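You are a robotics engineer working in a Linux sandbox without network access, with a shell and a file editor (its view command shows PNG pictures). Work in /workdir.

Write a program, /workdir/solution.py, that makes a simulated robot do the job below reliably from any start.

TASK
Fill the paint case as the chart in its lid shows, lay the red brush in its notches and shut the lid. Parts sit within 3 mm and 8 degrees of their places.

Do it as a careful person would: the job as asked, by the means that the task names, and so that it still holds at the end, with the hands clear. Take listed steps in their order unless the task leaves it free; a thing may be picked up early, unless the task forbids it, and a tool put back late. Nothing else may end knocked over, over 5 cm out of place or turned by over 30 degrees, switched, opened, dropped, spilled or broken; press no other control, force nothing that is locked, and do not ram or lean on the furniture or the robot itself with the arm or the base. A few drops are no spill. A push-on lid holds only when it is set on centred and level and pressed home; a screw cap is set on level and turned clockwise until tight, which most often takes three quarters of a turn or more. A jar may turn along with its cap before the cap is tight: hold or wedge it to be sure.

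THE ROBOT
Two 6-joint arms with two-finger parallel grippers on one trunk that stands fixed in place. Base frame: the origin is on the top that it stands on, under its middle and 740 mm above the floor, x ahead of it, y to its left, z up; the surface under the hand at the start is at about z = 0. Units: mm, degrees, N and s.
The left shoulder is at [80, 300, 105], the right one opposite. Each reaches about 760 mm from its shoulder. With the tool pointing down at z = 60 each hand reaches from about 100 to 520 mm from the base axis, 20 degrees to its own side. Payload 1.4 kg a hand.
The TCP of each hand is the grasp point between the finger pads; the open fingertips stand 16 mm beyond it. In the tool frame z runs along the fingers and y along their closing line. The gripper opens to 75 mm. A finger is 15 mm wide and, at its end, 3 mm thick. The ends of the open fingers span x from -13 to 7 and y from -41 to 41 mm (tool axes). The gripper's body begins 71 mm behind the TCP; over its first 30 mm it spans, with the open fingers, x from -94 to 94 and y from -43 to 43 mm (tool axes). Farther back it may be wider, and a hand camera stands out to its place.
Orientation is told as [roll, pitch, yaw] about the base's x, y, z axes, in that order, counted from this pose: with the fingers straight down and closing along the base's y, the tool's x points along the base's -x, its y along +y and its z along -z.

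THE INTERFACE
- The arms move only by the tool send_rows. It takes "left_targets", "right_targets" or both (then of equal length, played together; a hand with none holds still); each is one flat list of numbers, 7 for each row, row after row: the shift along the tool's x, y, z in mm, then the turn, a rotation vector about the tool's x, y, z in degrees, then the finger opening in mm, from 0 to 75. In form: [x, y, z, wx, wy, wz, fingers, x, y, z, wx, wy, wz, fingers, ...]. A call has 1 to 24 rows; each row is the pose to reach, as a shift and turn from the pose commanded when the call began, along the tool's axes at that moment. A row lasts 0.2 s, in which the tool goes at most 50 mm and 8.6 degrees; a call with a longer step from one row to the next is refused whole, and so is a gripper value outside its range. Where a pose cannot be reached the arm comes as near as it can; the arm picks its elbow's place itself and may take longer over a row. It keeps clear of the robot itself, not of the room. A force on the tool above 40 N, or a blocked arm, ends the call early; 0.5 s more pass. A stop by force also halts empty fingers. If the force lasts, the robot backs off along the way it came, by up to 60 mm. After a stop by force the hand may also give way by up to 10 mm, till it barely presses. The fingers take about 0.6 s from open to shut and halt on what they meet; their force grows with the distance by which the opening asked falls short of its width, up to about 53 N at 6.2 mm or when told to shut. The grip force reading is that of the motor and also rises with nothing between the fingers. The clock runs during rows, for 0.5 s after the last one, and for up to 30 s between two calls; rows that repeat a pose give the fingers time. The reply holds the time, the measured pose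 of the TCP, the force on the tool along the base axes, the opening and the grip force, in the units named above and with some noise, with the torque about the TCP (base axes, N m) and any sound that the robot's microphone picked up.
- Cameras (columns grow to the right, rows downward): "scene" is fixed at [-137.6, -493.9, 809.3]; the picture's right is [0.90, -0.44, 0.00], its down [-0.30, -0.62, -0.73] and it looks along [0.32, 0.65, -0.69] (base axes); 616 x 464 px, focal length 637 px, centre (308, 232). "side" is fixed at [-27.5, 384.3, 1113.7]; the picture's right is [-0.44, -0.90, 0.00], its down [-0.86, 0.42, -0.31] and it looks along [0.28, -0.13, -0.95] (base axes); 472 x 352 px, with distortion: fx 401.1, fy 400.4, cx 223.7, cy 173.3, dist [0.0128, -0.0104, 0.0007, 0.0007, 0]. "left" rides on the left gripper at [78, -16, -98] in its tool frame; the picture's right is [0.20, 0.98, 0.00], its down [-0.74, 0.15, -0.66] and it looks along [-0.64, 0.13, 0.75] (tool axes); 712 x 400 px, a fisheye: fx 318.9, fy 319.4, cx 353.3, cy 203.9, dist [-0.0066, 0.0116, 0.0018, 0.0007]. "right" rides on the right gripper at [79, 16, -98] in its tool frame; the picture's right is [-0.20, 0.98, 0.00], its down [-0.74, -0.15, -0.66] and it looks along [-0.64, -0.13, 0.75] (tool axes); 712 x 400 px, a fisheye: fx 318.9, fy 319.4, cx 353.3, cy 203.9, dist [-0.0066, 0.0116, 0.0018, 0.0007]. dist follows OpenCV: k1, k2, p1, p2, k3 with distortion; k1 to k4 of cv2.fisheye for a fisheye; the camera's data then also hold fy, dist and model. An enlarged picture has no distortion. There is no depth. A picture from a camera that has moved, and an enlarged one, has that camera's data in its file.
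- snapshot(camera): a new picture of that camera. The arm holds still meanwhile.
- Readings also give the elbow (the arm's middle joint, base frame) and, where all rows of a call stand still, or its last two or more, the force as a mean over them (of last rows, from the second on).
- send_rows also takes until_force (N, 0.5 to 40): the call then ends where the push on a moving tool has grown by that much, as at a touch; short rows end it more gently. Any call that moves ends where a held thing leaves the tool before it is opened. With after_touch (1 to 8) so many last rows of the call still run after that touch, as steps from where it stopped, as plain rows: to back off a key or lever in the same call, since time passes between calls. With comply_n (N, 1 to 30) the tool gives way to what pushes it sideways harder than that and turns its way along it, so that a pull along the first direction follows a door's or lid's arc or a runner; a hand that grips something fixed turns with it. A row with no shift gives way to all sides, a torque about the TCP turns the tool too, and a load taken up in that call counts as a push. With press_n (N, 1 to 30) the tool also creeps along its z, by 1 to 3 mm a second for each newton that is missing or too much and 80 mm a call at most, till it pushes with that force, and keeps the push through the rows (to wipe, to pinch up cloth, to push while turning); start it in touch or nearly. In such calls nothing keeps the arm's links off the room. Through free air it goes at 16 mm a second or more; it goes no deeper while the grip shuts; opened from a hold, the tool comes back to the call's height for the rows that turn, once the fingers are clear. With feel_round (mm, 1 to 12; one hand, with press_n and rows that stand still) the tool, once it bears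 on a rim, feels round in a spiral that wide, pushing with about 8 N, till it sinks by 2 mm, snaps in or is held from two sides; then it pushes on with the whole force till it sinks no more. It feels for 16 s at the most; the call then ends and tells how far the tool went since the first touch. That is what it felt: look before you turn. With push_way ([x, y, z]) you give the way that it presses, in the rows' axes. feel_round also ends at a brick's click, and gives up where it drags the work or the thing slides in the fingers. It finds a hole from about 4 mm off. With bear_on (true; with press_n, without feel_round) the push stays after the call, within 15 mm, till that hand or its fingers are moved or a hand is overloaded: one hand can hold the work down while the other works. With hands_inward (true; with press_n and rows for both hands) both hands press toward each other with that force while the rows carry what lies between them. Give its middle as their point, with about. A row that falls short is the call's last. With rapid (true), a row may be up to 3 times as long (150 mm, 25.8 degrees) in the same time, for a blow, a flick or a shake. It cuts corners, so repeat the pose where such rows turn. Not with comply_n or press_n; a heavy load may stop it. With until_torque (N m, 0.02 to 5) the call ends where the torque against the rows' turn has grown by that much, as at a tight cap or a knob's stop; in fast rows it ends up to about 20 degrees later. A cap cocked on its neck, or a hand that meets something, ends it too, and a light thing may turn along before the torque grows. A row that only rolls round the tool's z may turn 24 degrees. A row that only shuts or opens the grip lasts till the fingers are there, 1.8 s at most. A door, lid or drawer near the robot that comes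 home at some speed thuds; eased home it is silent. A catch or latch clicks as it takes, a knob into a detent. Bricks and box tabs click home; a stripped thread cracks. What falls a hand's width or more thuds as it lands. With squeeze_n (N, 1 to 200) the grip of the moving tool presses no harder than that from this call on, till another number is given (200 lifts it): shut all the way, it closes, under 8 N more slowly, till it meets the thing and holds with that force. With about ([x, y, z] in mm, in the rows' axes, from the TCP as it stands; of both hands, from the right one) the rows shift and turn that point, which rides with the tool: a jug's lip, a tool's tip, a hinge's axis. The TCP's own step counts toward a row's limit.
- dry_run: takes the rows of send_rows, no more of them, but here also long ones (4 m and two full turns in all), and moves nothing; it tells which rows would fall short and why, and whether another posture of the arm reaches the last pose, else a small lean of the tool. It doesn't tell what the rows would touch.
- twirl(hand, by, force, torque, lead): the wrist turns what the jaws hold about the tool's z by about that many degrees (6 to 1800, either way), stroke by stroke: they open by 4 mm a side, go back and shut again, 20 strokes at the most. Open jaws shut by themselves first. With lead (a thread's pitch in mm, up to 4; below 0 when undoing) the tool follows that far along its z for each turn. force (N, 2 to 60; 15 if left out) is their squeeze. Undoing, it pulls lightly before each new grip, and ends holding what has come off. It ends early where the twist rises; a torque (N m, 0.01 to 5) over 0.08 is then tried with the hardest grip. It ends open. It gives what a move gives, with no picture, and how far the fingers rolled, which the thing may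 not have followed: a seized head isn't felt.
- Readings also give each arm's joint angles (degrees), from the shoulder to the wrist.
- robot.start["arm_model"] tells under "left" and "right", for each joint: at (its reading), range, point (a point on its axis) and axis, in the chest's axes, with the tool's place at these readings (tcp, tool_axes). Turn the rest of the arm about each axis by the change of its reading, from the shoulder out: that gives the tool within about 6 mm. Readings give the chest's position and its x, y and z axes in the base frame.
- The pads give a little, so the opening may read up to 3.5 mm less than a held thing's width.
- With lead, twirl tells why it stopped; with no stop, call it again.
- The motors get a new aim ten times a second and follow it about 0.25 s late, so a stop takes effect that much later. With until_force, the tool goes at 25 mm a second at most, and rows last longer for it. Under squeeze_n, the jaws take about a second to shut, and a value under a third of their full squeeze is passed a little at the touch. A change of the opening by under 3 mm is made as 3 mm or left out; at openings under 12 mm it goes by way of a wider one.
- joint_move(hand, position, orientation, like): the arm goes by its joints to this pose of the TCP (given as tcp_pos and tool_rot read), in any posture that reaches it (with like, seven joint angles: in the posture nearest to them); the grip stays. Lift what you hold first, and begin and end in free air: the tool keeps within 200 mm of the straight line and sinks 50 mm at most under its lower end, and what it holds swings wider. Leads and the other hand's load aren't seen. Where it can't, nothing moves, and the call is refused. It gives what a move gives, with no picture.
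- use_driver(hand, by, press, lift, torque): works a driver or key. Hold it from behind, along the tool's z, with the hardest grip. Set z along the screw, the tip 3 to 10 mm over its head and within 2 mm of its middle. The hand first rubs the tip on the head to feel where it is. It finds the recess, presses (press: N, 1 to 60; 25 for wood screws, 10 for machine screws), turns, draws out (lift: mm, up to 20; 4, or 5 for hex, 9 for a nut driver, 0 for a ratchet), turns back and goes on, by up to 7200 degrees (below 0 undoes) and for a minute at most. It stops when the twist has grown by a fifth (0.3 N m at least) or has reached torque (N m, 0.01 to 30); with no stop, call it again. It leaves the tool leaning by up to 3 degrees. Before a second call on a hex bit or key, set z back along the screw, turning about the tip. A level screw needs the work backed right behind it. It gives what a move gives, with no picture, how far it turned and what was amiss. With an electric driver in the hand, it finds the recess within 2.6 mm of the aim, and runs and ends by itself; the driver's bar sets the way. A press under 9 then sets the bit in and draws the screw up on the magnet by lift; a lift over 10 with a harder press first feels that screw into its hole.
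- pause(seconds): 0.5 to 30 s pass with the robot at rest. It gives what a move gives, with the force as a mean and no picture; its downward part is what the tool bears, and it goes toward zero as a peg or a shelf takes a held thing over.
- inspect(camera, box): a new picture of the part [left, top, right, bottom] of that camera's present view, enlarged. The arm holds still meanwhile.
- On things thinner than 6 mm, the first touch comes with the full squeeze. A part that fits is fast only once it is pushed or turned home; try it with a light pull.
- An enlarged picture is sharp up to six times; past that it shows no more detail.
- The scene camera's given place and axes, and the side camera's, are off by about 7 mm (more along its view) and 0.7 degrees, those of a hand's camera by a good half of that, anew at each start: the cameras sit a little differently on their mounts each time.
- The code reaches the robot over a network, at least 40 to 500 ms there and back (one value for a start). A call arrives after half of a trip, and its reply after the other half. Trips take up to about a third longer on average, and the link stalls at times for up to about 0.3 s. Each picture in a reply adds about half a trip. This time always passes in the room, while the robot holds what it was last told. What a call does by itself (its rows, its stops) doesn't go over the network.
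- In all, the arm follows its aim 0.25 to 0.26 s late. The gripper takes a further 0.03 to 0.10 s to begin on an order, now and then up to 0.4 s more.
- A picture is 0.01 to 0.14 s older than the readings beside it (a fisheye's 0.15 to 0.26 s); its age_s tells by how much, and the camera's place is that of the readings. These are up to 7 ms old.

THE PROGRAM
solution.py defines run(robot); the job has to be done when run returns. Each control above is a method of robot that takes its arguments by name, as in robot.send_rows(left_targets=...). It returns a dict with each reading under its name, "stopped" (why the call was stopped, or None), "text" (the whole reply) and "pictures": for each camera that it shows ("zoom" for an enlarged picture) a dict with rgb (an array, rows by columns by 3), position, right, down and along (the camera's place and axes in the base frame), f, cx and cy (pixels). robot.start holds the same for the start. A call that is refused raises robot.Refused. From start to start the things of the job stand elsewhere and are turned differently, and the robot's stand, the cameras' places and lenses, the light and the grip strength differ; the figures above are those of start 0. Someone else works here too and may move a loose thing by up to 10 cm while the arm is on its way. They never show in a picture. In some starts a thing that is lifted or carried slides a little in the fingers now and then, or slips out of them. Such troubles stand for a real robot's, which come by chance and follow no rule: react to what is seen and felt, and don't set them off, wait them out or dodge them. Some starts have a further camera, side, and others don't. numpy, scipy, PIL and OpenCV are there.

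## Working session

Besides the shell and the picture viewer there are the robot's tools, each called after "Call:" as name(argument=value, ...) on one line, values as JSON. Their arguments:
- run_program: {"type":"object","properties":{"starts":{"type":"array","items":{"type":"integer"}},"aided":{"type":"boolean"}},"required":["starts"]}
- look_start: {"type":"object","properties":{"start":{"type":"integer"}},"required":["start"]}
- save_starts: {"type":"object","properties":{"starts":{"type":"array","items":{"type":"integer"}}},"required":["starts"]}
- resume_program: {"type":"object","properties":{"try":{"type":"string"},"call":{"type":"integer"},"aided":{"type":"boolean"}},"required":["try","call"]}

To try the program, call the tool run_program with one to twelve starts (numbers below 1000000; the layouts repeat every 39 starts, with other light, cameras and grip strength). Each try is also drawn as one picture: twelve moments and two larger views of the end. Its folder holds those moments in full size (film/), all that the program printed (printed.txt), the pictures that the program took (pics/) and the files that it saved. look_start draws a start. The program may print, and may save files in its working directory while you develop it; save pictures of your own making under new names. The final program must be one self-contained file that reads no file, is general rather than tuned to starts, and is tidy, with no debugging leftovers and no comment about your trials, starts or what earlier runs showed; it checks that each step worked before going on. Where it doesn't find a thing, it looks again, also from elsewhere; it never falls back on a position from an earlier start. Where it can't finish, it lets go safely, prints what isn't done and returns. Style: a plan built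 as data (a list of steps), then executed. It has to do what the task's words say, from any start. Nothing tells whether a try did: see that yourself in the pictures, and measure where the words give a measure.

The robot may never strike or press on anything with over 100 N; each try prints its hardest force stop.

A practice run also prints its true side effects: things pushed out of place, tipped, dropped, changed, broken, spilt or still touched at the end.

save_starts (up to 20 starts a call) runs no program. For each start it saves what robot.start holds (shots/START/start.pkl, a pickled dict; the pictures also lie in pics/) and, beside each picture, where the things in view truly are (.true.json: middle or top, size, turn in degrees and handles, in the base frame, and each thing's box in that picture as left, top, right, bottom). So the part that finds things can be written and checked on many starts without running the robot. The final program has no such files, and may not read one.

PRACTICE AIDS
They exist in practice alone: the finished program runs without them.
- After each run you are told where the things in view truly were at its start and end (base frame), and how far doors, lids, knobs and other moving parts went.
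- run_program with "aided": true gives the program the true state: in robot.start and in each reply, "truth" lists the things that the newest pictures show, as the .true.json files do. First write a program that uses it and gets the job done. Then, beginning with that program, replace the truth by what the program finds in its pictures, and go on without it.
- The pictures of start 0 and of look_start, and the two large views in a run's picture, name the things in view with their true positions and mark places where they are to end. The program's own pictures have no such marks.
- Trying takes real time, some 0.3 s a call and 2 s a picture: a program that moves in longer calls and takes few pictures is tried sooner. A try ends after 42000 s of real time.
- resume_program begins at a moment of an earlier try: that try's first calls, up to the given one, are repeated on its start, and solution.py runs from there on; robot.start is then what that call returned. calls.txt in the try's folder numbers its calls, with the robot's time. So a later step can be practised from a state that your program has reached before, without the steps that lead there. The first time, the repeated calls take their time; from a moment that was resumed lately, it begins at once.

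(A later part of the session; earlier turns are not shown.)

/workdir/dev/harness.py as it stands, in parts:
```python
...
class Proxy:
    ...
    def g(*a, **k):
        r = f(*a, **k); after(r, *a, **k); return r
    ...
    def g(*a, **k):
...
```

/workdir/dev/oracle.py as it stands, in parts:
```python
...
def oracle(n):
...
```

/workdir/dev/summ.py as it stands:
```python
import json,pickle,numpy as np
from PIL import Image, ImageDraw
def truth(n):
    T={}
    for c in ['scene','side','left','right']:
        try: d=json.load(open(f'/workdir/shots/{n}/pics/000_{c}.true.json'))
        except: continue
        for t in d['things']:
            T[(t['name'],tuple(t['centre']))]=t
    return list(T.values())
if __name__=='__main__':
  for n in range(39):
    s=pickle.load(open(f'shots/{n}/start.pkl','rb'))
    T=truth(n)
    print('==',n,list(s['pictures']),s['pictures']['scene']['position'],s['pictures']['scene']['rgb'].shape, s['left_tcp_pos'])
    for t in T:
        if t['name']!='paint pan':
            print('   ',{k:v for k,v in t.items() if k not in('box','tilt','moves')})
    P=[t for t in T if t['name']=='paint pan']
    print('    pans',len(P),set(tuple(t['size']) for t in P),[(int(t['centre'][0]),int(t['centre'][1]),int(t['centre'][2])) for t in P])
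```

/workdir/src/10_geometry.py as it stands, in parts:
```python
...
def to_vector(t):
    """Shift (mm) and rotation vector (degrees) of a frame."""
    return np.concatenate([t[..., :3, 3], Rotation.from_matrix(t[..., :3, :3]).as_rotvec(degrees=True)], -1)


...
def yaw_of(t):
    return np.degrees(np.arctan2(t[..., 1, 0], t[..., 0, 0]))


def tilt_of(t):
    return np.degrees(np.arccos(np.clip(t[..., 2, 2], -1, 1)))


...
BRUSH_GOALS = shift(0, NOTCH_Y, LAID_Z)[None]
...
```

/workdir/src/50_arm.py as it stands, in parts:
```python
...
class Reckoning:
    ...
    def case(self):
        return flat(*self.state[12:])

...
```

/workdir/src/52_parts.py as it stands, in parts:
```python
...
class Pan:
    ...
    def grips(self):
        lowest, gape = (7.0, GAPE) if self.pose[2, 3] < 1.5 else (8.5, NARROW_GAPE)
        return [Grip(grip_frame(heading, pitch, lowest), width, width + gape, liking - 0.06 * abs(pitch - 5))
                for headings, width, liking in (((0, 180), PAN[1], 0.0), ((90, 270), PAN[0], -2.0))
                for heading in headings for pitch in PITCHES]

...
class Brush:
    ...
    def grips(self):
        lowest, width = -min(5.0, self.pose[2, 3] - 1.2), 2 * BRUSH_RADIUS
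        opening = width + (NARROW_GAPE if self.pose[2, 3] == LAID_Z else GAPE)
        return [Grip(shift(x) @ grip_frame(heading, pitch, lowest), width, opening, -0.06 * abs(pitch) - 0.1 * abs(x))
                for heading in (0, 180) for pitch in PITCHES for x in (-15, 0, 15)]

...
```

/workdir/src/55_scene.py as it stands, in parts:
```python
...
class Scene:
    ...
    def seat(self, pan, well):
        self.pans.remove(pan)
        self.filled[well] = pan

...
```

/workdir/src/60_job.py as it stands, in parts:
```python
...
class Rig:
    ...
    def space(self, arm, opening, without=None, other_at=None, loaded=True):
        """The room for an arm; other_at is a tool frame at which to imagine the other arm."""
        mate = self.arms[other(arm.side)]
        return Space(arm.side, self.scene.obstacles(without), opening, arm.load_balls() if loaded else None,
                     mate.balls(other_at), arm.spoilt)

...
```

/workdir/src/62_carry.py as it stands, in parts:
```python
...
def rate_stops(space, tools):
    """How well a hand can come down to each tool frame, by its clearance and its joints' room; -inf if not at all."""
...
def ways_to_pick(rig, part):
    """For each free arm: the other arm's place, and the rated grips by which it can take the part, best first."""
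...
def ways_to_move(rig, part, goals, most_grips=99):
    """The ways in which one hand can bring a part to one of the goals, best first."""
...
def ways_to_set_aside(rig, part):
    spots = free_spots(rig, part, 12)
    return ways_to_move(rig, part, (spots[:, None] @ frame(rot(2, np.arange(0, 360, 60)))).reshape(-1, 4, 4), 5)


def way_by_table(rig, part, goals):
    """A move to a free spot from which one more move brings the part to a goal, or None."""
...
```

```bash
cd /workdir && cat src/64_lid.py src/70_survey.py
```

```text
# ---------------------------------------------------------------------------
# Turning the lid
# ---------------------------------------------------------------------------

OVERLAP, PLAY, LET_DOWN = 17.0, 9.0, -4.0


def fork_frame(x, flip, slope, slant, angle):
    """The tool frame, in the case's, and the opening that put the lid's edge between the fingers.

    The fingers point along a lid of the angle slope, turned sideways by slant. Over the last degrees the
    lower one stays above the case's rim and slides out from under the lid; angles below 0 draw it on.
    """
    edge = apply(lid_frame(HERE, max(angle, 0)), (x, -LID_LENGTH, LID_INNER))
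    axes = frame(rot(0, -slope), edge)
    skew, thick = np.radians(slope - max(angle, 0)), LID_OUTER - LID_INNER
    depth = OVERLAP + thick * max(0.0, -np.sin(skew))
    outer = PLAY + max(thick * np.cos(skew), thick / np.cos(skew) + depth * np.tan(skew))
    inner = max(min(0.0, depth * np.tan(skew)) - PLAY * ramp(angle, 80, LID_OPEN), outer - 3 - OPEN)
    opening, tip = min(OPEN, outer - inner), apply(axes, (0, depth, inner))
    if tip[2] < TRAY_Z + 4:
        tip[1:] = edge[1] + (edge[2] - TRAY_Z - 4) / np.tan(np.radians(slope)) + 3 * min(angle, 0), TRAY_Z + 4
    r = axes[:3, :3] @ rot(2, slant) @ rot(0, -90) @ rot(2, 90 + 90 * flip)
    return frame(r, tip + axes[:3, 2] * opening / 2) @ shift(z=-TIP_Z), opening


@dataclass
class Fork:
    """A way to turn the lid with its edge loosely between the open fingers, so that it can neither fall nor slam.

    first and last are the fingers' slope and slant with the lid open and at the angle end.
    """
    arm: Arm
    x: float
    flip: int
    first: np.ndarray
    last: np.ndarray
    end: float

    def at(self, angle):
        slope, slant = self.last + (self.first - self.last) * ramp(angle, max(self.end, 0), LID_OPEN)
        return fork_frame(self.x, self.flip, slope, slant, angle)

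    def sweep(self, case, start, end, step):
        angles = np.linspace(start, end, int(abs(end - start) / step) + 2)
        tools, openings = zip(*map(self.at, angles))
        return angles, case @ np.array(tools), np.array(openings)

    def drawn_back(self, case, angle, distance):
        slope = self.first[0] if angle == LID_OPEN else self.last[0]
        return case @ shift(*rot(0, -slope) @ (0, -distance, 0)) @ self.at(angle)[0]


def lid_shell(case, angle):
    """The lid as a hollow tray with its tab."""
    lid, (x, y) = lid_frame(case, max(angle, 0)), (CASE_HALF[0], -LID_LENGTH)
    return [block(lid, low, high) for low, high in (
        ((-x, y, 13), (x, 0, LID_OUTER)), ((-x, y, LID_INNER), (x, y + 7, LID_OUTER)),
        ((-x, y, LID_INNER), (7 - x, 0, LID_OUTER)), ((x - 7, y, LID_INNER), (x, 0, LID_OUTER)),
        ((-19, y - 13, 8), (19, y, LID_OUTER + 1)))]


def rate_fork_frames(rig, space, angle, tools, openings):
    """How well a hand can stand at these frames with the lid at the angle; -inf if not at all."""
    room = joint_room(joints_of(space.side, tools))
    gaps = np.full(len(tools), -99.0)
    gaps[room > 4] = space.gaps(shift(z=8 * (angle < 20)) @ tools[room > 4])
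    for k in np.flatnonzero(gaps > 2):
        gaps[k] = min(gaps[k], 8 + Space(space.side, lid_shell(rig.scene.case, angle), openings[k]).gaps(tools[k])[0])
    return np.where(gaps > 2, np.minimum(gaps, 12) + 0.4 * np.minimum(room, 14), -np.inf)


def ways_to_fork(rig, end, sides=tuple(SIDE)):
    """Forks that can turn the lid from open to the angle, best first."""
    scene, found = rig.scene, []
    slants = np.arange(-60, 61, 15)
    starts = grid((47, 55, 65, 75, 88, 100, 112), slants)
    ends = grid([slope for slope in (30, 37, 45, 55, 65, 75) if abs(slope - max(end, 0)) <= 55], slants)
    for side in sides:
        arm, mate = rig.arms[side], rig.arms[other(side)]
        space = Space(side, scene.low_blocks() + [scene.table], OPEN, None, mate.balls(rig.berth(mate)))

        def best(x, flip, options, angle):
            tools, openings = zip(*(fork_frame(x, flip, *option, angle) for option in options))
            ratings = rate_fork_frames(rig, space, angle, scene.case @ np.array(tools), openings)
            ratings -= 0.06 * np.abs(options[:, 1]) + 0.002 * np.maximum(np.abs(options[:, 0] - angle) - 15, 0) ** 2
            return [(ratings[k], options[k]) for k in np.argsort(-ratings)[:2] if ratings[k] > -np.inf]

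        for x, flip in itertools.product((-104, -90, 90, 104) + (-50, 50) * (end > 20), (-1, 1)):
            firsts = best(x, flip, starts, LID_OPEN)
            for (a, first), (b, last) in itertools.product(firsts, best(x, flip, ends, end) if firsts else []):
                fork = Fork(arm, x, flip, first, last, end)
                stops = [(LID_OPEN, fork.drawn_back(scene.case, LID_OPEN, 40), OPEN),
                         *list(zip(*fork.sweep(scene.case, LID_OPEN, end, 14)))[1:-1]]
                worst = min(rate_fork_frames(rig, space, angle, tool[None], [opening])[0] for angle, tool, opening in stops)
                if worst > -np.inf:
                    found.append((a + b + worst, fork))
                    break
    return [fork for _, fork in sorted(found, key=lambda pair: -pair[0])]


def take_lid(rig, fork):
    """Put the fingers round the open lid's edge and ease it forward."""
    arm, scene, case = fork.arm, rig.scene, rig.scene.case
    rig.park(rig.arms[other(arm.side)])
    rig.travel(arm, fork.drawn_back(case, LID_OPEN, 40), OPEN, wary=True)
    rig.glance(arm)
    if shifted(case, scene.case):
        raise Moved("the case")
    arm.follow([fork.drawn_back(scene.case, LID_OPEN, distance) for distance in (33, 16, 0)], [OPEN] * 3, 1)
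    turn_lid(rig, fork, 95.0)
    if not feels_lid(arm):
        raise Setback("the lid is not between the fingers")
    turn_lid(rig, fork, fork.end)


def turn_lid(rig, fork, angle):
    arm, scene = fork.arm, rig.scene
    angles, tools, openings = fork.sweep(scene.case, scene.lid, angle, 2.0)
    reached = -1
    try:
        arm.follow(tools, openings, 10)
    except Setback:
        reached = np.argmin(norm(tools[:, :3, 3] - arm.tool[:3, 3]))
        raise
    finally:
        arm.at_lid, scene.lid = tools[reached], max(angles[reached], 0)


def feels_lid(arm):
    """Whether the lid is between the fingers."""
    opening = arm.opening
    arm.move(opening=0, squeeze_n=4)
    width = arm.width
    arm.move(opening=opening)
    dbg('lid width', width)  #D
    return width > 8


def leave_lid_open(rig, fork):
    arm, scene = fork.arm, rig.scene
    if arm.at_lid is not None:
        try:
            turn_lid(rig, fork, LID_OPEN)
        finally:
            arm.at_lid, scene.lid = None, LID_OPEN
        arm.move([fork.drawn_back(scene.case, LID_OPEN, distance) for distance in (0, 40)], OPEN)
        rig.glance(arm)


def imagine_held_lid(rig, fork, question):
    """The answer to a question about the scene, if the lid were held by this fork."""
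    fork.arm.at_lid, rig.scene.lid = rig.scene.case @ fork.at(fork.end)[0], fork.end
    try:
        return question()
    finally:
        fork.arm.at_lid, rig.scene.lid = None, LID_OPEN


def best_hold(rig, parts):
    """The fork that leaves the other hand the best grips on parts behind the lid, or None."""
    def best_grips():
        return sum(max([20 + rated[0][0] for _, _, rated in ways_to_pick(rig, part) if rated] + [0]) for part in parts)

    holds = []
    for side, angle in itertools.product(SIDE, (55.0, 30.0)):
        for rank, fork in enumerate(ways_to_fork(rig, angle, [side])):
            rating = imagine_held_lid(rig, fork, best_grips)
            holds += [(rating + 0.03 * angle - 0.4 * rank, fork)] if rating > 0 else []
    return max(holds, key=lambda hold: hold[0])[1] if holds else None


# ---------------------------------------------------------------------------
# The steps of the job
# ---------------------------------------------------------------------------

def note_first_pictures(rig):
    for picture in rig.fixed.values():
        rig.scene.take_in(rig.hide_robot(picture))
    for arm in rig.arms.values():
        rig.scene.take_in(rig.hide_robot(arm.adopt(rig.robot.start["pictures"][arm.side]), arm), arm)


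def raise_hands(rig):
    """Lift both hands above the height of any open lid."""
    for arm in rig.arms.values():
        space = Space(arm.side, [], OPEN)
        bearing, radius, _, heading = space.coordinates(arm.aim)[:4]
        arm.move(space.tools([(bearing, radius, 205, heading, -20, 0), (bearing, 220, 205, 0, -25, 0)]), OPEN, pace=3)
    rig.scan_fixed()


def find_the_case(rig):
    for _ in range(5):
        if rig.scene.case is None:
            rig.view(*rig.scene.hiding_places())


def read_the_chart(rig):
    scene = rig.scene
    for _ in range(4):
        unread = [k for k, readings in enumerate(scene.swatches) if not readings]
        if unread:
            lid = lid_frame(scene.case, LID_OPEN)
            tray = apply(scene.case, grid(np.linspace(-100, 100, 4), (-40, 40), (TRAY_Z + 1,)))
            places = np.vstack([apply(lid, SWATCHES[unread] * (1, 1, 0) + (0, 0, LID_INNER - 1)), tray])
            normals = np.vstack([np.tile(-lid[:3, 2], (len(unread), 1)), np.tile((0, 0, 1), (len(tray), 1))])
            rig.view(places, np.r_[np.full(len(unread), 8 / len(unread)), np.ones(len(tray))], normals)


def sight_the_case(rig):
    """Once both hands have seen the case, they agree on where things are."""
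    tray = apply(rig.scene.case, grid(np.linspace(-110, 110, 6), (-60, 0, 60), (TRAY_Z + 1,)))
    for side in [*SIDE] * 2:
        if side not in rig.reckoning.sighted:
            rig.view(tray, np.ones(len(tray)), least=4, sides=[side])


def search(rig, found, views=10):
    for _ in range(views):
        if found() or not rig.view(*rig.scene.hiding_places()):
            break


def find_the_parts(rig):
    search(rig, rig.scene.complete)


def look_round(rig, centres, views):
    """Look at what counts as an obstacle near these places only because it has not been seen."""
    table, places = rig.scene.table, Table.CELLS[::4, ::4]
    nearness = ramp(norm(places[:, :, None] - np.array(centres) * (1, 1, 0)).min(-1), 300, 120)
    for _ in range(views):
        weights = nearness * (table.distance(places) < 0) * ramp(table.unseen[::4, ::4], 0.2, 0.8)
        if weights.sum() < 10 or not rig.view(places[weights > 0], weights[weights > 0], least=8):
            break


def round_the_lid(scene):
    return list(apply(scene.case, grid((-120, 0, 120), (-60, 150), (0,))))


def find_the_room(rig):
    look_round(rig, round_the_lid(rig.scene) + [part.pose[:3, 3] for part in rig.scene.lying()], 5)


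def trapped_pans(rig):
    """The pans near the lid that no hand can get at."""
    return [pan for pan in rig.scene.assignment().values() if pan.pose is not None and near_lid(rig.scene, pan.pose)
            and not any(rated and rated[0][0] > 0 for _, _, rated in ways_to_pick(rig, pan))]


def clear_behind_lid(rig):
    """One hand holds the lid forward while the other looks behind it and fetches out what lies there."""
    scene = rig.scene
    behind = apply(scene.case, grid(np.linspace(-110, 110, 8), (112, 135, 160), (8,)))
    trapped, all_found = trapped_pans(rig), len(scene.assignment()) + len(scene.filled) == len(WELLS)
    if all_found and not trapped:
        return
    spot = behind[np.argmax(scene.table.at(scene.table.unseen, behind) - 0.002 * norm(behind - behind.mean(0)))]
    fork = best_hold(rig, trapped or [Pan(flat(*spot[:2], yaw_of(scene.case)), 0.0)])
    if fork is None:
        look_round(rig, round_the_lid(scene), 3)
        raise Setback("the lid cannot be held aside")
    helper = rig.arms[other(fork.arm.side)]
    try:
        take_lid(rig, fork)
        if not all_found:
            rig.view(behind, np.ones(len(behind)))
        for pan in [pan for pan in scene.pans if pan in trapped or under_lid(scene.case, pan.pose)]:
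            moves_aside = ways_to_set_aside(rig, pan) if pan in scene.pans else []
            if moves_aside:
                pick(rig, pan, moves_aside[0])
                set_down(rig, helper, moves_aside[0].goal)
    finally:
        with suppress(Setback):
            steady(rig, helper)
            rig.park(helper)
        leave_lid_open(rig, fork)
    if trapped_pans(rig):
        raise Setback("a pan is still out of reach behind the lid")


def under_lid(case, pose):
    x, y, _ = apply(inv(case), pose[:3, 3])
    return abs(x) < CASE_HALF[0] + 10 and 0 < y - HINGE[1] < 110


def fetch(rig, wanted, goals):
    """Get the part that wanted() names into a hand that can bring it to a goal (in the case's frame)."""
    scene = rig.scene
    for arm in rig.arms.values():
        if arm.load and arm.load.part is wanted():
            return arm
        if arm.load:
            put_aside(rig, arm)
    if wanted() is None:
        rig.look_again(lambda: wanted() is not None)
    for _ in range(3):
        part = wanted()
        if part is None:
            clear_behind_lid(rig)
            continue
        direct = ways_to_move(rig, part, scene.case @ goals)
        if direct and direct[0].rating > 0:
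            pick(rig, part, direct[0], lambda: wanted() is part)
            return direct[0].arm
        move = way_by_table(rig, part, scene.case @ goals)
        if move:
            pick(rig, part, move)
            set_down(rig, move.arm, move.goal)
        elif direct:
            pick(rig, part, direct[0], lambda: wanted() is part)
            return direct[0].arm
        elif part in trapped_pans(rig):
            clear_behind_lid(rig)
        else:
            round_it = part.pose[:3, 3] + grid(np.linspace(-120, 120, 7), np.linspace(-120, 120, 7), (0,))
            rig.view(round_it, 0.1 + scene.table.at(scene.table.unseen, round_it))
    raise Setback("it is not found, or no hand can take it")


def put_aside(rig, arm):
    """Stand what a hand holds on a free spot."""
    load = arm.load
    load.part.pose = arm.tool @ load.held
    spots = free_spots(rig, load.part, 25)
    load.part.pose = None
    goals = (spots[:, None] @ frame(rot(2, np.arange(0, 360, 45)))).reshape(-1, 4, 4)
    ratings = rate_stops(rig.space(arm, arm.width + GAPE, loaded=False), shift(z=1) @ goals @ inv(load.held))
    if not len(goals) or ratings.max() == -np.inf:
        raise Setback(f"there is no free spot for the {load.part.NAME}")
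    set_down(rig, arm, goals[ratings.argmax()])


def fill_well(rig, well):
    arm = fetch(rig, lambda: rig.scene.assignment().get(well), well_goals(well))
    try:
        seat_pan(rig, arm, well)
    except Awkward:
        put_aside(rig, arm)
        raise


def lay_the_brush(rig):
    arm = fetch(rig, lambda: rig.scene.brush, BRUSH_GOALS)
    try:
        lay_in_notches(rig, arm)
    except Awkward:
        put_aside(rig, arm)
        raise


def ease_lid_down(rig):
    """Turn the lid as far down as a hand can follow it, and slip the fingers off."""
    scene = rig.scene
    fork = next((fork for end in (LET_DOWN, 15.0, 35.0, 60.0) for fork in ways_to_fork(rig, end)), None)
    if fork is None:
        look_round(rig, round_the_lid(scene), 3)
        raise Setback("no hand can turn the lid")
    arm = fork.arm
    try:
        take_lid(rig, fork)
    except Setback:
        if scene.lid > 20:
            leave_lid_open(rig, fork)
            raise
    arm.at_lid, scene.lid = None, 0.0
    away = fork.drawn_back(scene.case, fork.end, 30)
    arm.move([away, raised(rig, arm, away, OPEN, (40.0, 20.0, 0.0))], OPEN, pace=0.8)


def shut_the_lid(rig):
    scene = rig.scene
    if scene.lid > 0:
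        ease_lid_down(rig)
    top = apply(scene.case, loop(*CASE_HALF, HINGE[2] + LID_OUTER + 1, 30))
    rig.view(top, np.ones(len(top)))


def withdraw(rig):
    for arm in rig.arms.values():
        if arm.load:
            put_aside(rig, arm)
        rig.park(arm)


def steady(rig, arm):
    """After a setback: note whether the hand still holds its part, lift it clear and look round."""
    if arm.load and arm.width < arm.load.width - 4:
        rig.scene.lose(arm.load.part, arm.tool @ arm.load.held)
        arm.load = None
    if arm.tool[2, 3] < 60:
        arm.move(raised(rig, arm, arm.tool, arm.width, (70 - arm.tool[2, 3], 25.0, 12.0)),
                 None if arm.load else max(arm.opening, arm.width + 4))
        rig.glance(arm)


# ---------------------------------------------------------------------------
# The plan
# ---------------------------------------------------------------------------

@dataclass
class Step:
    """do(rig) is tried till done(scene) holds. A step without done only prepares others, and may be given up."""
    name: str
    do: object
    done: object = None
    tries: int = 3


PLAN = [
    Step("note what the first pictures show", note_first_pictures),
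    Step("raise the hands", raise_hands),
    Step("find the case", find_the_case, lambda scene: scene.case is not None),
    Step("let both hands sight the case", sight_the_case),
    Step("read the chart", read_the_chart, lambda scene: all(scene.swatches)),
    Step("find the pans and the brush", find_the_parts),
    Step("see how much room there is", find_the_room),
    Step("fetch out pans from behind the lid", clear_behind_lid),
    *(Step(f"fill well {k % 6 + 1} of the {('back', 'front')[k // 6]} row", partial(fill_well, well=k),
           lambda scene, k=k: k in scene.filled, tries=7) for k in range(len(WELLS))),
    Step("lay the brush in its notches", lay_the_brush, lambda scene: scene.brush_laid, tries=7),
    Step("shut the lid", shut_the_lid, lambda scene: scene.seen_shut, tries=5),
]


def attempt(rig, step):
    """Try a step once. Gives what went wrong, or None; the hands are then clear of the work again."""
    try:
        return step.do(rig)
    except (Setback, rig.robot.Refused) as setback:
        print(f"{step.name}: {setback}")
        for arm in rig.arms.values():
            if arm.tool[2, 3] < 90 and not isinstance(setback, Moved):
                arm.spoilt.append(arm.tool)
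            with suppress(Setback, rig.robot.Refused):
                steady(rig, arm)
        return setback


def execute(rig, plan):
    """Always work at the first step that is not done, be it one that has come undone. Gives those left."""
    tries, through = {step.name: step.tries for step in plan}, set()
    while left := [step for step in plan if not (step.done(rig.scene) if step.done else step.name in through)]:
        step = left[0]
        if tries[step.name] <= 0:
            break
        setback = attempt(rig, step)
        tries[step.name] -= 0.4 if isinstance(setback, Moved) else 1
        if setback is None or tries[step.name] <= 0:
            through.add(step.name)
    return left


def run(robot):
    rig = Rig(robot)
    left = [step.name for step in execute(rig, PLAN) if step.done]
    print("Not done: " + "; ".join(left) if left else "The case is filled, the brush laid in and the lid shut.")
    execute(rig, [Step("draw the hands back", withdraw)])
```

```bash
cd /workdir && cat dev/oracle.py dev/t_all.py dev/lib.py dev/harness.py dev/build.sh dev/replay.py dev/ctx.py dev/rec.py dev/ed.py
```

```text
"""A Rig set up from the truth of a saved start, for planner tests."""
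from lib import *
from summ import truth
def world(n):
    T=truth(n);c=[t for t in T if t['name']=='paint case'][0]
    case=flat(*c['centre'][:2],c['yaw'])@shift(0,-2)
    pans=[flat(*t['centre'][:2],t['yaw']) for t in T if t['name']=='paint pan']
    lf=[t for t in T if t['name']=='leaflet']
    b=[t for t in T if t['name']=='watercolour brush'][0]
    return case,pans,flat(*lf[0]['centre'][:2],lf[0]['yaw']) if lf else None,flat(*b['centre'][:2],b['yaw'],18)
def oracle(n):
    s=pickle.load(open(f'/workdir/shots/{n}/start.pkl','rb'))
    class R: start=s
    rig=Rig(R); sc=rig.scene; case,pans,lf,brush=world(n)
    sc.case,sc.case_doubt=case,3; sc.pans=[Pan(p,3,[(1,np.ones(3))]) for p in pans]; sc.brush=Brush(brush,3); sc.rest=level(brush)
    C=Table.CELLS; T=flat(320,{17:-26,22:-26,9:-128}.get(n,case[1,3]),0)
    if n in(2,33,35): T=flat(*{2:(283,88),33:(335,140),35:(320,110)}[n],-45)
    if n in(11,19,18,37): T=shift(-35)@T
    if lf is None: lf=T@flat(285,370,-90)
    L=apply(inv(lf),C.reshape(-1,3)).reshape(C.shape); U=apply(inv(T),C.reshape(-1,3)).reshape(C.shape)
    bare=(abs(U[...,0])<395)&(abs(U[...,1])<595)&~((abs(L[...,0])<215)&(L[...,1]>-101))
    sc.table.bare=bare; sc.table.unseen=0.3*~bare; sc.update_table()
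    rig.reckoning.state*=0
    for a in rig.arms.values():
        a.read=a.sent=rig.berth(a)
    return rig
from oracle import *
for n in map(int,sys.argv[1:]):
    rig=oracle(n); sc=rig.scene; t=time.time(); out=[]
    for k,p in enumerate(sc.pans+[sc.brush]):
        if len(sc.pans)<12: goals=sc.case@(well_goals(k) if k<11 else BRUSH_GOALS)
        else: goals=sc.case@(well_goals(k) if k<12 else BRUSH_GOALS)
        d=ways_to_move(rig,p,goals)
        if d and d[0].rating>0: continue
        r=max([rated[0][0] for _,_,rated in ways_to_pick(rig,p) if rated],default=-99)
        if r>0: m=way_by_table(rig,p,goals); out.append('%d:%s'%(k,'via' if m else 'NOWAY'))
        else: out.append('%d:%s%s%.0f'%(k,'lid' if under_lid(sc.case,p.pose) else 'STUCK',np.round(p.pose[:2,3]).astype(int).tolist(),r))
    print(n,*out,'%.0fs'%(time.time()-t),flush=True)
import sys,glob,pickle,time,json,os
sys.path.insert(0,'/workdir/dev')
dbg=lambda *a:None
for f in sorted(glob.glob('/workdir/src/*.py')): exec(compile(open(f).read(),f,'exec'))
np.set_printoptions(precision=2,suppress=True,linewidth=190)
def rpose(r,h):
    a=r[h+'_tool_rot'];return frame(rot(2,a[2])@rot(1,a[1])@rot(0,a[0])@TOOL_DOWN,r[h+'_tcp_pos'])
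def loadlog(run): return pickle.load(open(glob.glob(f'/workdir/runs/{run}*')[0]+'/log.pkl','rb'))
def hide_hand0(p,T,w,grow=20):
    C=inv(p.pose)@T
    for s in(1,-1):
        for a,b in zip(FINGER,FINGER[1:]):
            pts=np.array([(x,s*(w/2+y),z) for z,f,bk,t in(a,b) for x in(f,bk) for y in(0,t)]);p.hide(apply(C,pts),grow)
    p.hide(apply(C,grid((-96,15),(-60,60),(-55,-75))),grow)
def draw(p,pts=(),scale=1):
    im=np.clip(p.rgb,0,255).astype(np.uint8).copy();im[p.hidden>0]=(im[p.hidden>0]*.6+(0,0,60)).astype(np.uint8)
    if scale!=1: im=cv2.resize(im,None,fx=scale,fy=scale,interpolation=cv2.INTER_CUBIC)
    for P,c in pts:
        for u in p.pixels(P):
            if (abs(u)<5000).all(): cv2.circle(im,tuple(np.round(((u+.5)*scale-.5)*16).astype(int).tolist()),20,c,-1,cv2.LINE_AA,4)
    return im
def show(ims,cols=3,w=500,out='/workdir/view/m.png'):
    ims=[cv2.resize(i,(w,int(i.shape[0]*w/i.shape[1])),interpolation=cv2.INTER_AREA) for i in ims];h=max(i.shape[0] for i in ims)
    M=np.zeros((h*-(-len(ims)//cols),w*cols,3),np.uint8)
    for k,i in enumerate(ims): M[(k//cols)*h:(k//cols)*h+i.shape[0],(k%cols)*w:(k%cols+1)*w]=i
    cv2.imwrite(out,M[...,::-1])


# ---- development harness (not part of the solution) ----
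import pickle, time, traceback, sys
np.set_printoptions(precision=1, suppress=True, linewidth=200)
class Proxy:
    def __init__(s, robot):
        s._r = robot; s.Refused = robot.Refused; s.log = []; s.npic = 0; s.t0 = time.time(); s.clock = 0; s.inside = 0
        s.start = robot.start; s._note('start', {}, robot.start)
    def _note(s, name, kw, r):
        s.log.append((name, kw, {k: ({c: {a: b for a, b in p.items() if a != 'rgb'} for c, p in v.items()} if k == 'pictures' else v) for k, v in r.items() if k != 'text' or r.get('stopped')}))
        s.npic += bool(r.get('pictures')); s.clock = r.get('clock', s.clock)
        if r.get('truth') and r.get('pictures'): s.now = r['truth']
        if r.get('stopped'): dbg('STOP', name, r['stopped'][:200])
        for l in r.get('text', '').split('\n'):
            if 'sound' in l or 'heard' in l: dbg('SOUND', l[:150])
    def __getattr__(s, name):
        def call(**kw):
            t = time.time(); r = getattr(s._r, name)(**kw); s.inside += time.time() - t; s._note(name, kw, r); return r
        return call
PX = None; DBG = []; DEPTH = [0]
def dbg(*a):
    DBG.append('[%d p%d t%d] ' % ((len(PX.log) - 1, PX.npic - 1, PX.clock) if PX else (0, 0, 0)) + ' ' * DEPTH[0] + ' '.join(str(x) for x in a))
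    if globals().get('LIVE'): print(DBG[-1])
def wrapm(cls, name, after):
    f = getattr(cls, name) if not isinstance(cls, dict) else cls[name]
    def g(*a, **k):
        r = f(*a, **k); after(r, *a, **k); return r
    if isinstance(cls, dict): cls[name] = g
    else: setattr(cls, name, g)
def short(x):
    if isinstance(x, np.ndarray) and x.shape == (4, 4): return '(%.0f %.0f %.0f y%.0f t%.0f)' % (*x[:3, 3], yaw_of(x), min(tilt_of(x), 180 - tilt_of(x)))
    if isinstance(x, Arm): return x.side
    if isinstance(x, (Pan, Brush)): return x.NAME + short(x.pose)
    if isinstance(x, Move): return 'Move(%.1f %s w%.0f %s ->%s)' % (x.rating, x.arm.side, x.grip.width, short(x.grip.tool), short(x.goal))
    if isinstance(x, Fork): return 'Fork(%s)' % ' '.join(short(v) for v in vars(x).values())
    if isinstance(x, Step): return x.name
    if isinstance(x, (int, str, bool)) or x is None: return str(x)
    if isinstance(x, float): return '%.1f' % x
    if isinstance(x, (list, tuple)): return '[%s%s]' % (' '.join(short(v) for v in x[:2]), ' +%d' % (len(x) - 2) if len(x) > 2 else '')
    return ''
def trace(cls, name):
    if name not in (cls if isinstance(cls, dict) else vars(cls)): return
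    f = getattr(cls, name) if not isinstance(cls, dict) else cls[name]
    def g(*a, **k):
        dbg(name, *filter(None, [short(v) for v in (*a, *k.values())])); DEPTH[0] += 1; t = time.process_time(); n = len(DBG)
        try:
            r = f(*a, **k)
            note = ('= ' + short(r) if r is not None else '') + (' (%.0fs cpu)' % (time.process_time() - t) if time.process_time() - t > 3 and len(DBG) == n else '')
            if len(DBG) == n: DBG[-1] += ' ' + note
            elif r is not None and short(r): dbg(note)
            return r
        except Exception as e:
            if not getattr(e, 'told', 0): dbg('!!', type(e).__name__, e); e.told = 1
            raise
        finally: DEPTH[0] -= 1
    if isinstance(cls, dict): cls[name] = g
    else: setattr(cls, name, g)
def terr(pose, name):
    T = [t for t in getattr(PX, 'now', []) if t['name'] == name]
    if pose is None or not T: return None
    t = min(T, key=lambda t: norm(pose[:2, 3] - t['centre'][:2]))
    return int(norm(pose[:2, 3] - t['centre'][:2])), int(round(wrap(yaw_of(pose) - t['yaw'], 180 if name == 'paint pan' else 360)))
def _took(r, sc, picture, arm=None):
    dbg('pic', arm.side if arm else 'fixed', 'case', None if r is None else ('%.2f' % r.share, terr(r.pose, 'paint case')), 'pans', len(sc.pans), 'as', len(sc.assignment()), 'chart', sum(map(bool, sc.swatches)), 'brush', terr(sc.brush.pose, 'watercolour brush') if sc.brush is not None else '-', arm.offsets if arm else '')
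wrapm(Scene, 'take_in', _took)
for _n in ('attempt pick set_down put_aside seat_pan confirm_seat confirm_brush lay_in_notches way_by_table clear_behind_lid best_hold look_round ease_lid_down take_lid turn_lid leave_lid_open steady let_go ' + globals().get('MORE', '')).split(): trace(globals(), _n)
for _n in 'view look_again scan_fixed travel'.split(): trace(Rig, _n)
wrapm(Rig, '__init__', lambda r, rig, robot: globals().__setitem__('RIG', rig))
_run = run
def run(robot):
    global PX
    PX = Proxy(robot)
    try: _run(PX)
    except Exception: traceback.print_exc(file=sys.stdout); dbg(traceback.format_exc())
    finally:
        print('calls', len(PX.log), 'pics', PX.npic, 'clock', PX.clock, 'real %.0f' % (time.time() - PX.t0), 'robot %.0f' % PX.inside)
        if not globals().get('LIVE'):
            pickle.dump(PX.log, open('log.pkl', 'wb')); open('dbg.txt', 'w').write('\n'.join(DBG) + '\n')
#!/bin/bash
# build.sh            -> final solution (lines ending in #D are dropped) ; build.sh dev [extra files] -> with harness
cd /workdir
if [ "$1" = dev ]; then shift; cat src/*.py "$@" dev/harness.py > solution.py; else cat src/*.py | grep -v '#D$' > solution.py; fi
python -c "import ast;ast.parse(open('/workdir/solution.py').read())"
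"""replay(run, upto) -> namespace with RIG after replaying logged replies; own=True uses the run's own solution.py"""
import sys,glob,pickle,os,time,cv2,numpy as np
class End(BaseException): pass
def folder(run):
    r,_,s=str(run).partition("_"); return sorted(glob.glob("/workdir/runs/%03d_%s"%(int(r),"start"+s if s else "*")))[0]
def load(run):
    d=folder(run); L=pickle.load(open(d+'/log.pkl','rb'))
    files=sorted(glob.glob(d+'/pics/*.png'),key=lambda f:(int(os.path.basename(f).split('_')[0]),f)); k=0
    first=[f for f in files if os.path.basename(f).startswith('000_')]; rest=[f for f in files if f not in first]
    for c,p in L[0][2]['pictures'].items(): p['file']=d+'/pics/000_%s.png'%c
    for n,kw,r in L[1:]:
        for c,p in r.get('pictures',{}).items(): p['file']=rest[k]; k+=1
    return L
def full(r):
    r=dict(r); r['pictures']={c:dict(p,rgb=cv2.imread(p['file'])[...,::-1].copy()) for c,p in r.get('pictures',{}).items()}; r.setdefault('text',''); return r
class Replay:
    class Refused(Exception): pass
    def __init__(s,run,upto=10**9): s.L=load(run); s.k=0; s.upto=upto; s.start=full(s.L[0][2])
    def __getattr__(s,name):
        def call(**kw):
            s.k+=1
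            if s.k>s.upto or s.k>=len(s.L): raise End()
            if s.L[s.k][0]!=name: print('DIVERGED at',s.k,name,s.L[s.k][0]); raise End()
            return full(s.L[s.k][2])
        return call
def space(own=None,live=False):
    G={'__name__':'sol'}
    if own: exec(compile(open(folder(own)+'/solution.py').read(),'sol','exec'),G)
    else:
        for f in sorted(glob.glob('/workdir/src/*.py'))+['/workdir/dev/harness.py']: exec(compile(open(f).read(),f,'exec'),G)
    G['LIVE']=live
    return G
def replay(run,upto=10**9,own=False,live=False,G=None):
    G=G or space(run if own else None,live); G['PX']=G['Proxy'](Replay(run,upto))
    try: G['_run'](G['PX'])
    except End: pass
    return G
from lib import *
from replay import load, full
_C={}
def ctx(run,k):
    """Picture (fingers hidden) and context of call k"""
    if run not in _C: _C[run]=(load(run),pickle.load(open('/tmp/rec_%s.pkl'%run,'rb'))[1])
    L,C=_C[run]; c=C[k]; data=list(full(L[k][2])['pictures'].values())[0]
    p=Picture(data,c['gain']); p.pose=c['tool']@c['mount']
    for hull in finger_hulls(c['width']): p.hide(apply(inv(c['mount']),hull),p.focal[0]*0.002)
    return p,c
def crop(p,P,half=90,scale=4,pts=(),stretch=True):
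    u=p.pixels(np.array([P]))[0].astype(int); x0,y0=np.clip(u-half,0,p.size-2*half)
    im=p.rgb[y0:y0+2*half,x0:x0+2*half]
    if stretch: im=255*np.clip(im/np.percentile(im,97),0,1)**.8
    im=cv2.resize(np.clip(im,0,255).astype(np.uint8),None,fx=scale,fy=scale,interpolation=cv2.INTER_CUBIC)
    for Q,c in pts:
        for v in p.pixels(Q):
            if (abs(v)<5000).all(): cv2.circle(im,tuple(np.round(((v-(x0,y0)+.5)*scale-.5)*16).astype(int).tolist()),20,c,-1,cv2.LINE_AA,4)
    return im
"""rec.py RUN: replay own solution; record learn_level observations and the close pictures' contexts -> /tmp/rec_RUN.pkl"""
import sys; sys.path.insert(0,'/workdir/dev')
from replay import *
run=sys.argv[1]; G=space(run); OBS=[]; CTX={}
A=G['Arm']; ll=A.learn_level
def learn(arm,picture,fit,*a,**k):
    OBS.append(dict(k=G['PX']._r.k,side=arm.side,read=arm.read.copy(),in_tool=G['inv'](arm.tool)@fit.pose,cov=fit.covariance,share=fit.share,found=fit.found,caller=sys._getframe(1).f_code.co_name,load=arm.load is not None,offsets=arm.offsets.copy(),mount=arm.mount,truth=getattr(G['PX'],'now',None)))
    return ll(arm,picture,fit,*a,**k)
A.learn_level=learn
ad=A.adopt
def adopt(arm,data):
    p=ad(arm,data); R=G.get('RIG')
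    if R is not None:
        sc=R.scene
        CTX[G['PX']._r.k]=dict(side=arm.side,tool=arm.tool,mount=arm.mount,width=arm.width,gain=p.gain,held=None if arm.load is None else arm.load.held.copy(),case=sc.case,filled=list(sc.filled),lid=sc.lid,brush=sc.brush and sc.brush.pose,pans=[q.pose for q in sc.pans])
    return p
A.adopt=adopt
replay(run,G=G); pickle.dump((OBS,CTX),open('/tmp/rec_%s.pkl'%run,'wb'))
"""from ed import sub; sub(old, new): replaces in whichever src file (or the given path) holds old"""
import glob
def sub(*a,count=1):
    old,new=a[-2:]
    files=[a[0]] if len(a)==3 and a[0].startswith('/') else sorted(glob.glob('/workdir/src/*.py'))
    n=sum(open(p).read().count(old) for p in files)
    assert n==count,(n,old[:80])
    for p in files:
        s=open(p).read()
        if old in s: open(p,'w').write(s.replace(old,new))
```

```bash
cd /workdir/dev && cat > t17.py <<'E'
from oracle import *
for n in map(int,sys.argv[1:]):
    rig=oracle(n); sc=rig.scene; p=sc.brush
    for k,q in enumerate(list(sc.pans)): sc.seat(q,k)
    print(n,'case',to_vector(sc.case)[[0,1,5]],'brush',to_vector(p.pose)[[0,1,5]])
    for arm,oa,rated in ways_to_pick(rig,p):
        print('  pick',arm.side,len(rated),[(round(r,1),int(yaw_of(g.tool))) for r,g in rated[:6]])
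        G=p.grips()
        R=rate_stops(rig.space(arm,16,p,oa,False),sc.case@BRUSH_GOALS[0]@[g.tool for g in G])
        print('  put',[(round(R[k],1),int(yaw_of(G[k].tool)),int(180-tilt_of(G[k].tool))) for k in np.argsort(-R)[:6]])
    t=time.time();d=ways_to_move(rig,p,sc.case@BRUSH_GOALS); print('  direct',len(d),d and d[0].rating)
    a=ways_to_set_aside(rig,p); print('  aside',len(a)); m=way_by_table(rig,p,sc.case@BRUSH_GOALS); print('  via',m and (m.rating,m.arm.side,to_vector(m.goal)),time.time()-t)
E
python t17.py 0 13 17 21 25 32
```

```text
0 case [ 354.86  186.   -176.  ] brush [ 319.    0. -114.]
  pick left 0 []
  put [(np.float64(12.1), 0, 0), (np.float64(12.0), 0, 10), (np.float64(12.0), 0, 19), (np.float64(12.0), 0, 10), (np.float64(11.9), 0, 0), (np.float64(11.9), 0, 30)]
  pick right 1 [(np.float64(4.3), 0)]
  put [(np.float64(-inf), 180, 59), (np.float64(-inf), 180, 59), (np.float64(-inf), 180, 59), (np.float64(-inf), 180, 50), (np.float64(-inf), 180, 50), (np.float64(-inf), 180, 50)]
  direct 0 []
  aside 0
  via None 0.6684250831604004
13 case [354.35 225.97 170.  ] brush [433. -33. -73.]
  pick left 0 []
  put [(np.float64(12.0), 0, 0), (np.float64(12.0), 0, 10), (np.float64(11.9), 0, 19), (np.float64(11.9), 0, 10), (np.float64(11.9), 0, 30), (np.float64(11.9), 0, 0)]
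  pick right 18 [(np.float64(9.7), 180), (np.float64(9.1), 0), (np.float64(9.1), 180), (np.float64(8.6), 0), (np.float64(8.3), 0), (np.float64(8.3), 180)]
  put [(np.float64(-inf), 180, 59), (np.float64(-inf), 180, 59), (np.float64(-inf), 180, 59), (np.float64(-inf), 180, 50), (np.float64(-inf), 180, 50), (np.float64(-inf), 180, 50)]
  direct 0 []
  aside 0
  via None 1.60072660446167
17 case [ 520.97  -64.   -179.  ] brush [ 386. -255.  -66.]
  pick left 0 []
  put [(np.float64(9.9), 0, 30), (np.float64(9.8), 0, 40), (np.float64(9.8), 0, 30), (np.float64(9.7), 0, 40), (np.float64(9.7), 0, 30), (np.float64(9.6), 0, 40)]
  pick right 5 [(np.float64(7.1), 180), (np.float64(6.9), 180), (np.float64(5.8), 180), (np.float64(3.0), 180), (np.float64(1.7), 180)]
  put [(np.float64(9.9), 0, 30), (np.float64(9.9), 0, 40), (np.float64(9.8), 0, 30), (np.float64(9.8), 0, 40), (np.float64(9.7), 0, 30), (np.float64(9.7), 0, 40)]
  direct 0 []
  aside 0
  via None 1.8147978782653809
21 case [442.21 -57.99   6.  ] brush [ 322. -252. -120.]
  pick left 0 []
  put [(np.float64(9.6), 180, 40), (np.float64(9.6), 180, 40), (np.float64(8.8), 180, 50), (np.float64(8.6), 180, 40), (np.float64(8.1), 180, 50), (np.float64(-inf), 180, 59)]
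  pick right 32 [(np.float64(12.5), 0), (np.float64(11.9), 0), (np.float64(11.9), 0), (np.float64(11.3), 0), (np.float64(11.0), 0), (np.float64(10.9), 0)]
  put [(np.float64(11.0), 180, 10), (np.float64(10.9), 180, 19), (np.float64(10.9), 180, 30), (np.float64(10.8), 180, 10), (np.float64(10.8), 180, 40), (np.float64(10.8), 180, 19)]
  direct 0 []
  aside 0
  via None 1.5996944904327393
25 case [395.07 146.   178.  ] brush [427. -95. -98.]
  pick left 0 []
  put [(np.float64(11.6), 0, 0), (np.float64(11.6), 0, 10), (np.float64(11.6), 0, 19), (np.float64(11.5), 0, 30), (np.float64(11.5), 0, 0), (np.float64(11.5), 0, 10)]
  pick right 15 [(np.float64(9.5), 0), (np.float64(8.9), 0), (np.float64(8.6), 0), (np.float64(8.3), 0), (np.float64(8.0), 0), (np.float64(7.4), 0)]
  put [(np.float64(-inf), 180, 59), (np.float64(-inf), 180, 59), (np.float64(-inf), 180, 59), (np.float64(-inf), 180, 50), (np.float64(-inf), 180, 50), (np.float64(-inf), 180, 50)]
  direct 0 []
  aside 0
  via None 1.2980995178222656
32 case [ 337.97  208.   -179.  ] brush [432. -97. -69.]
  pick left 6 [(np.float64(8.5), 180), (np.float64(7.9), 180), (np.float64(6.9), 180), (np.float64(6.3), 180), (np.float64(-0.1), 180), (np.float64(-3.9), 180)]
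  put [(np.float64(12.2), 0, 0), (np.float64(12.2), 0, 10), (np.float64(12.1), 0, 19), (np.float64(12.1), 0, 10), (np.float64(12.1), 0, 30), (np.float64(12.1), 0, 0)]
  pick right 36 [(np.float64(11.2), 0), (np.float64(11.2), 180), (np.float64(10.6), 0), (np.float64(10.6), 180), (np.float64(10.3), 180), (np.float64(10.0), 0)]
  put [(np.float64(-inf), 180, 59), (np.float64(-inf), 180, 59), (np.float64(-inf), 180, 59), (np.float64(-inf), 180, 50), (np.float64(-inf), 180, 50), (np.float64(-inf), 180, 50)]
  direct 0 []
  aside 0
  via None 2.6444034576416016
```

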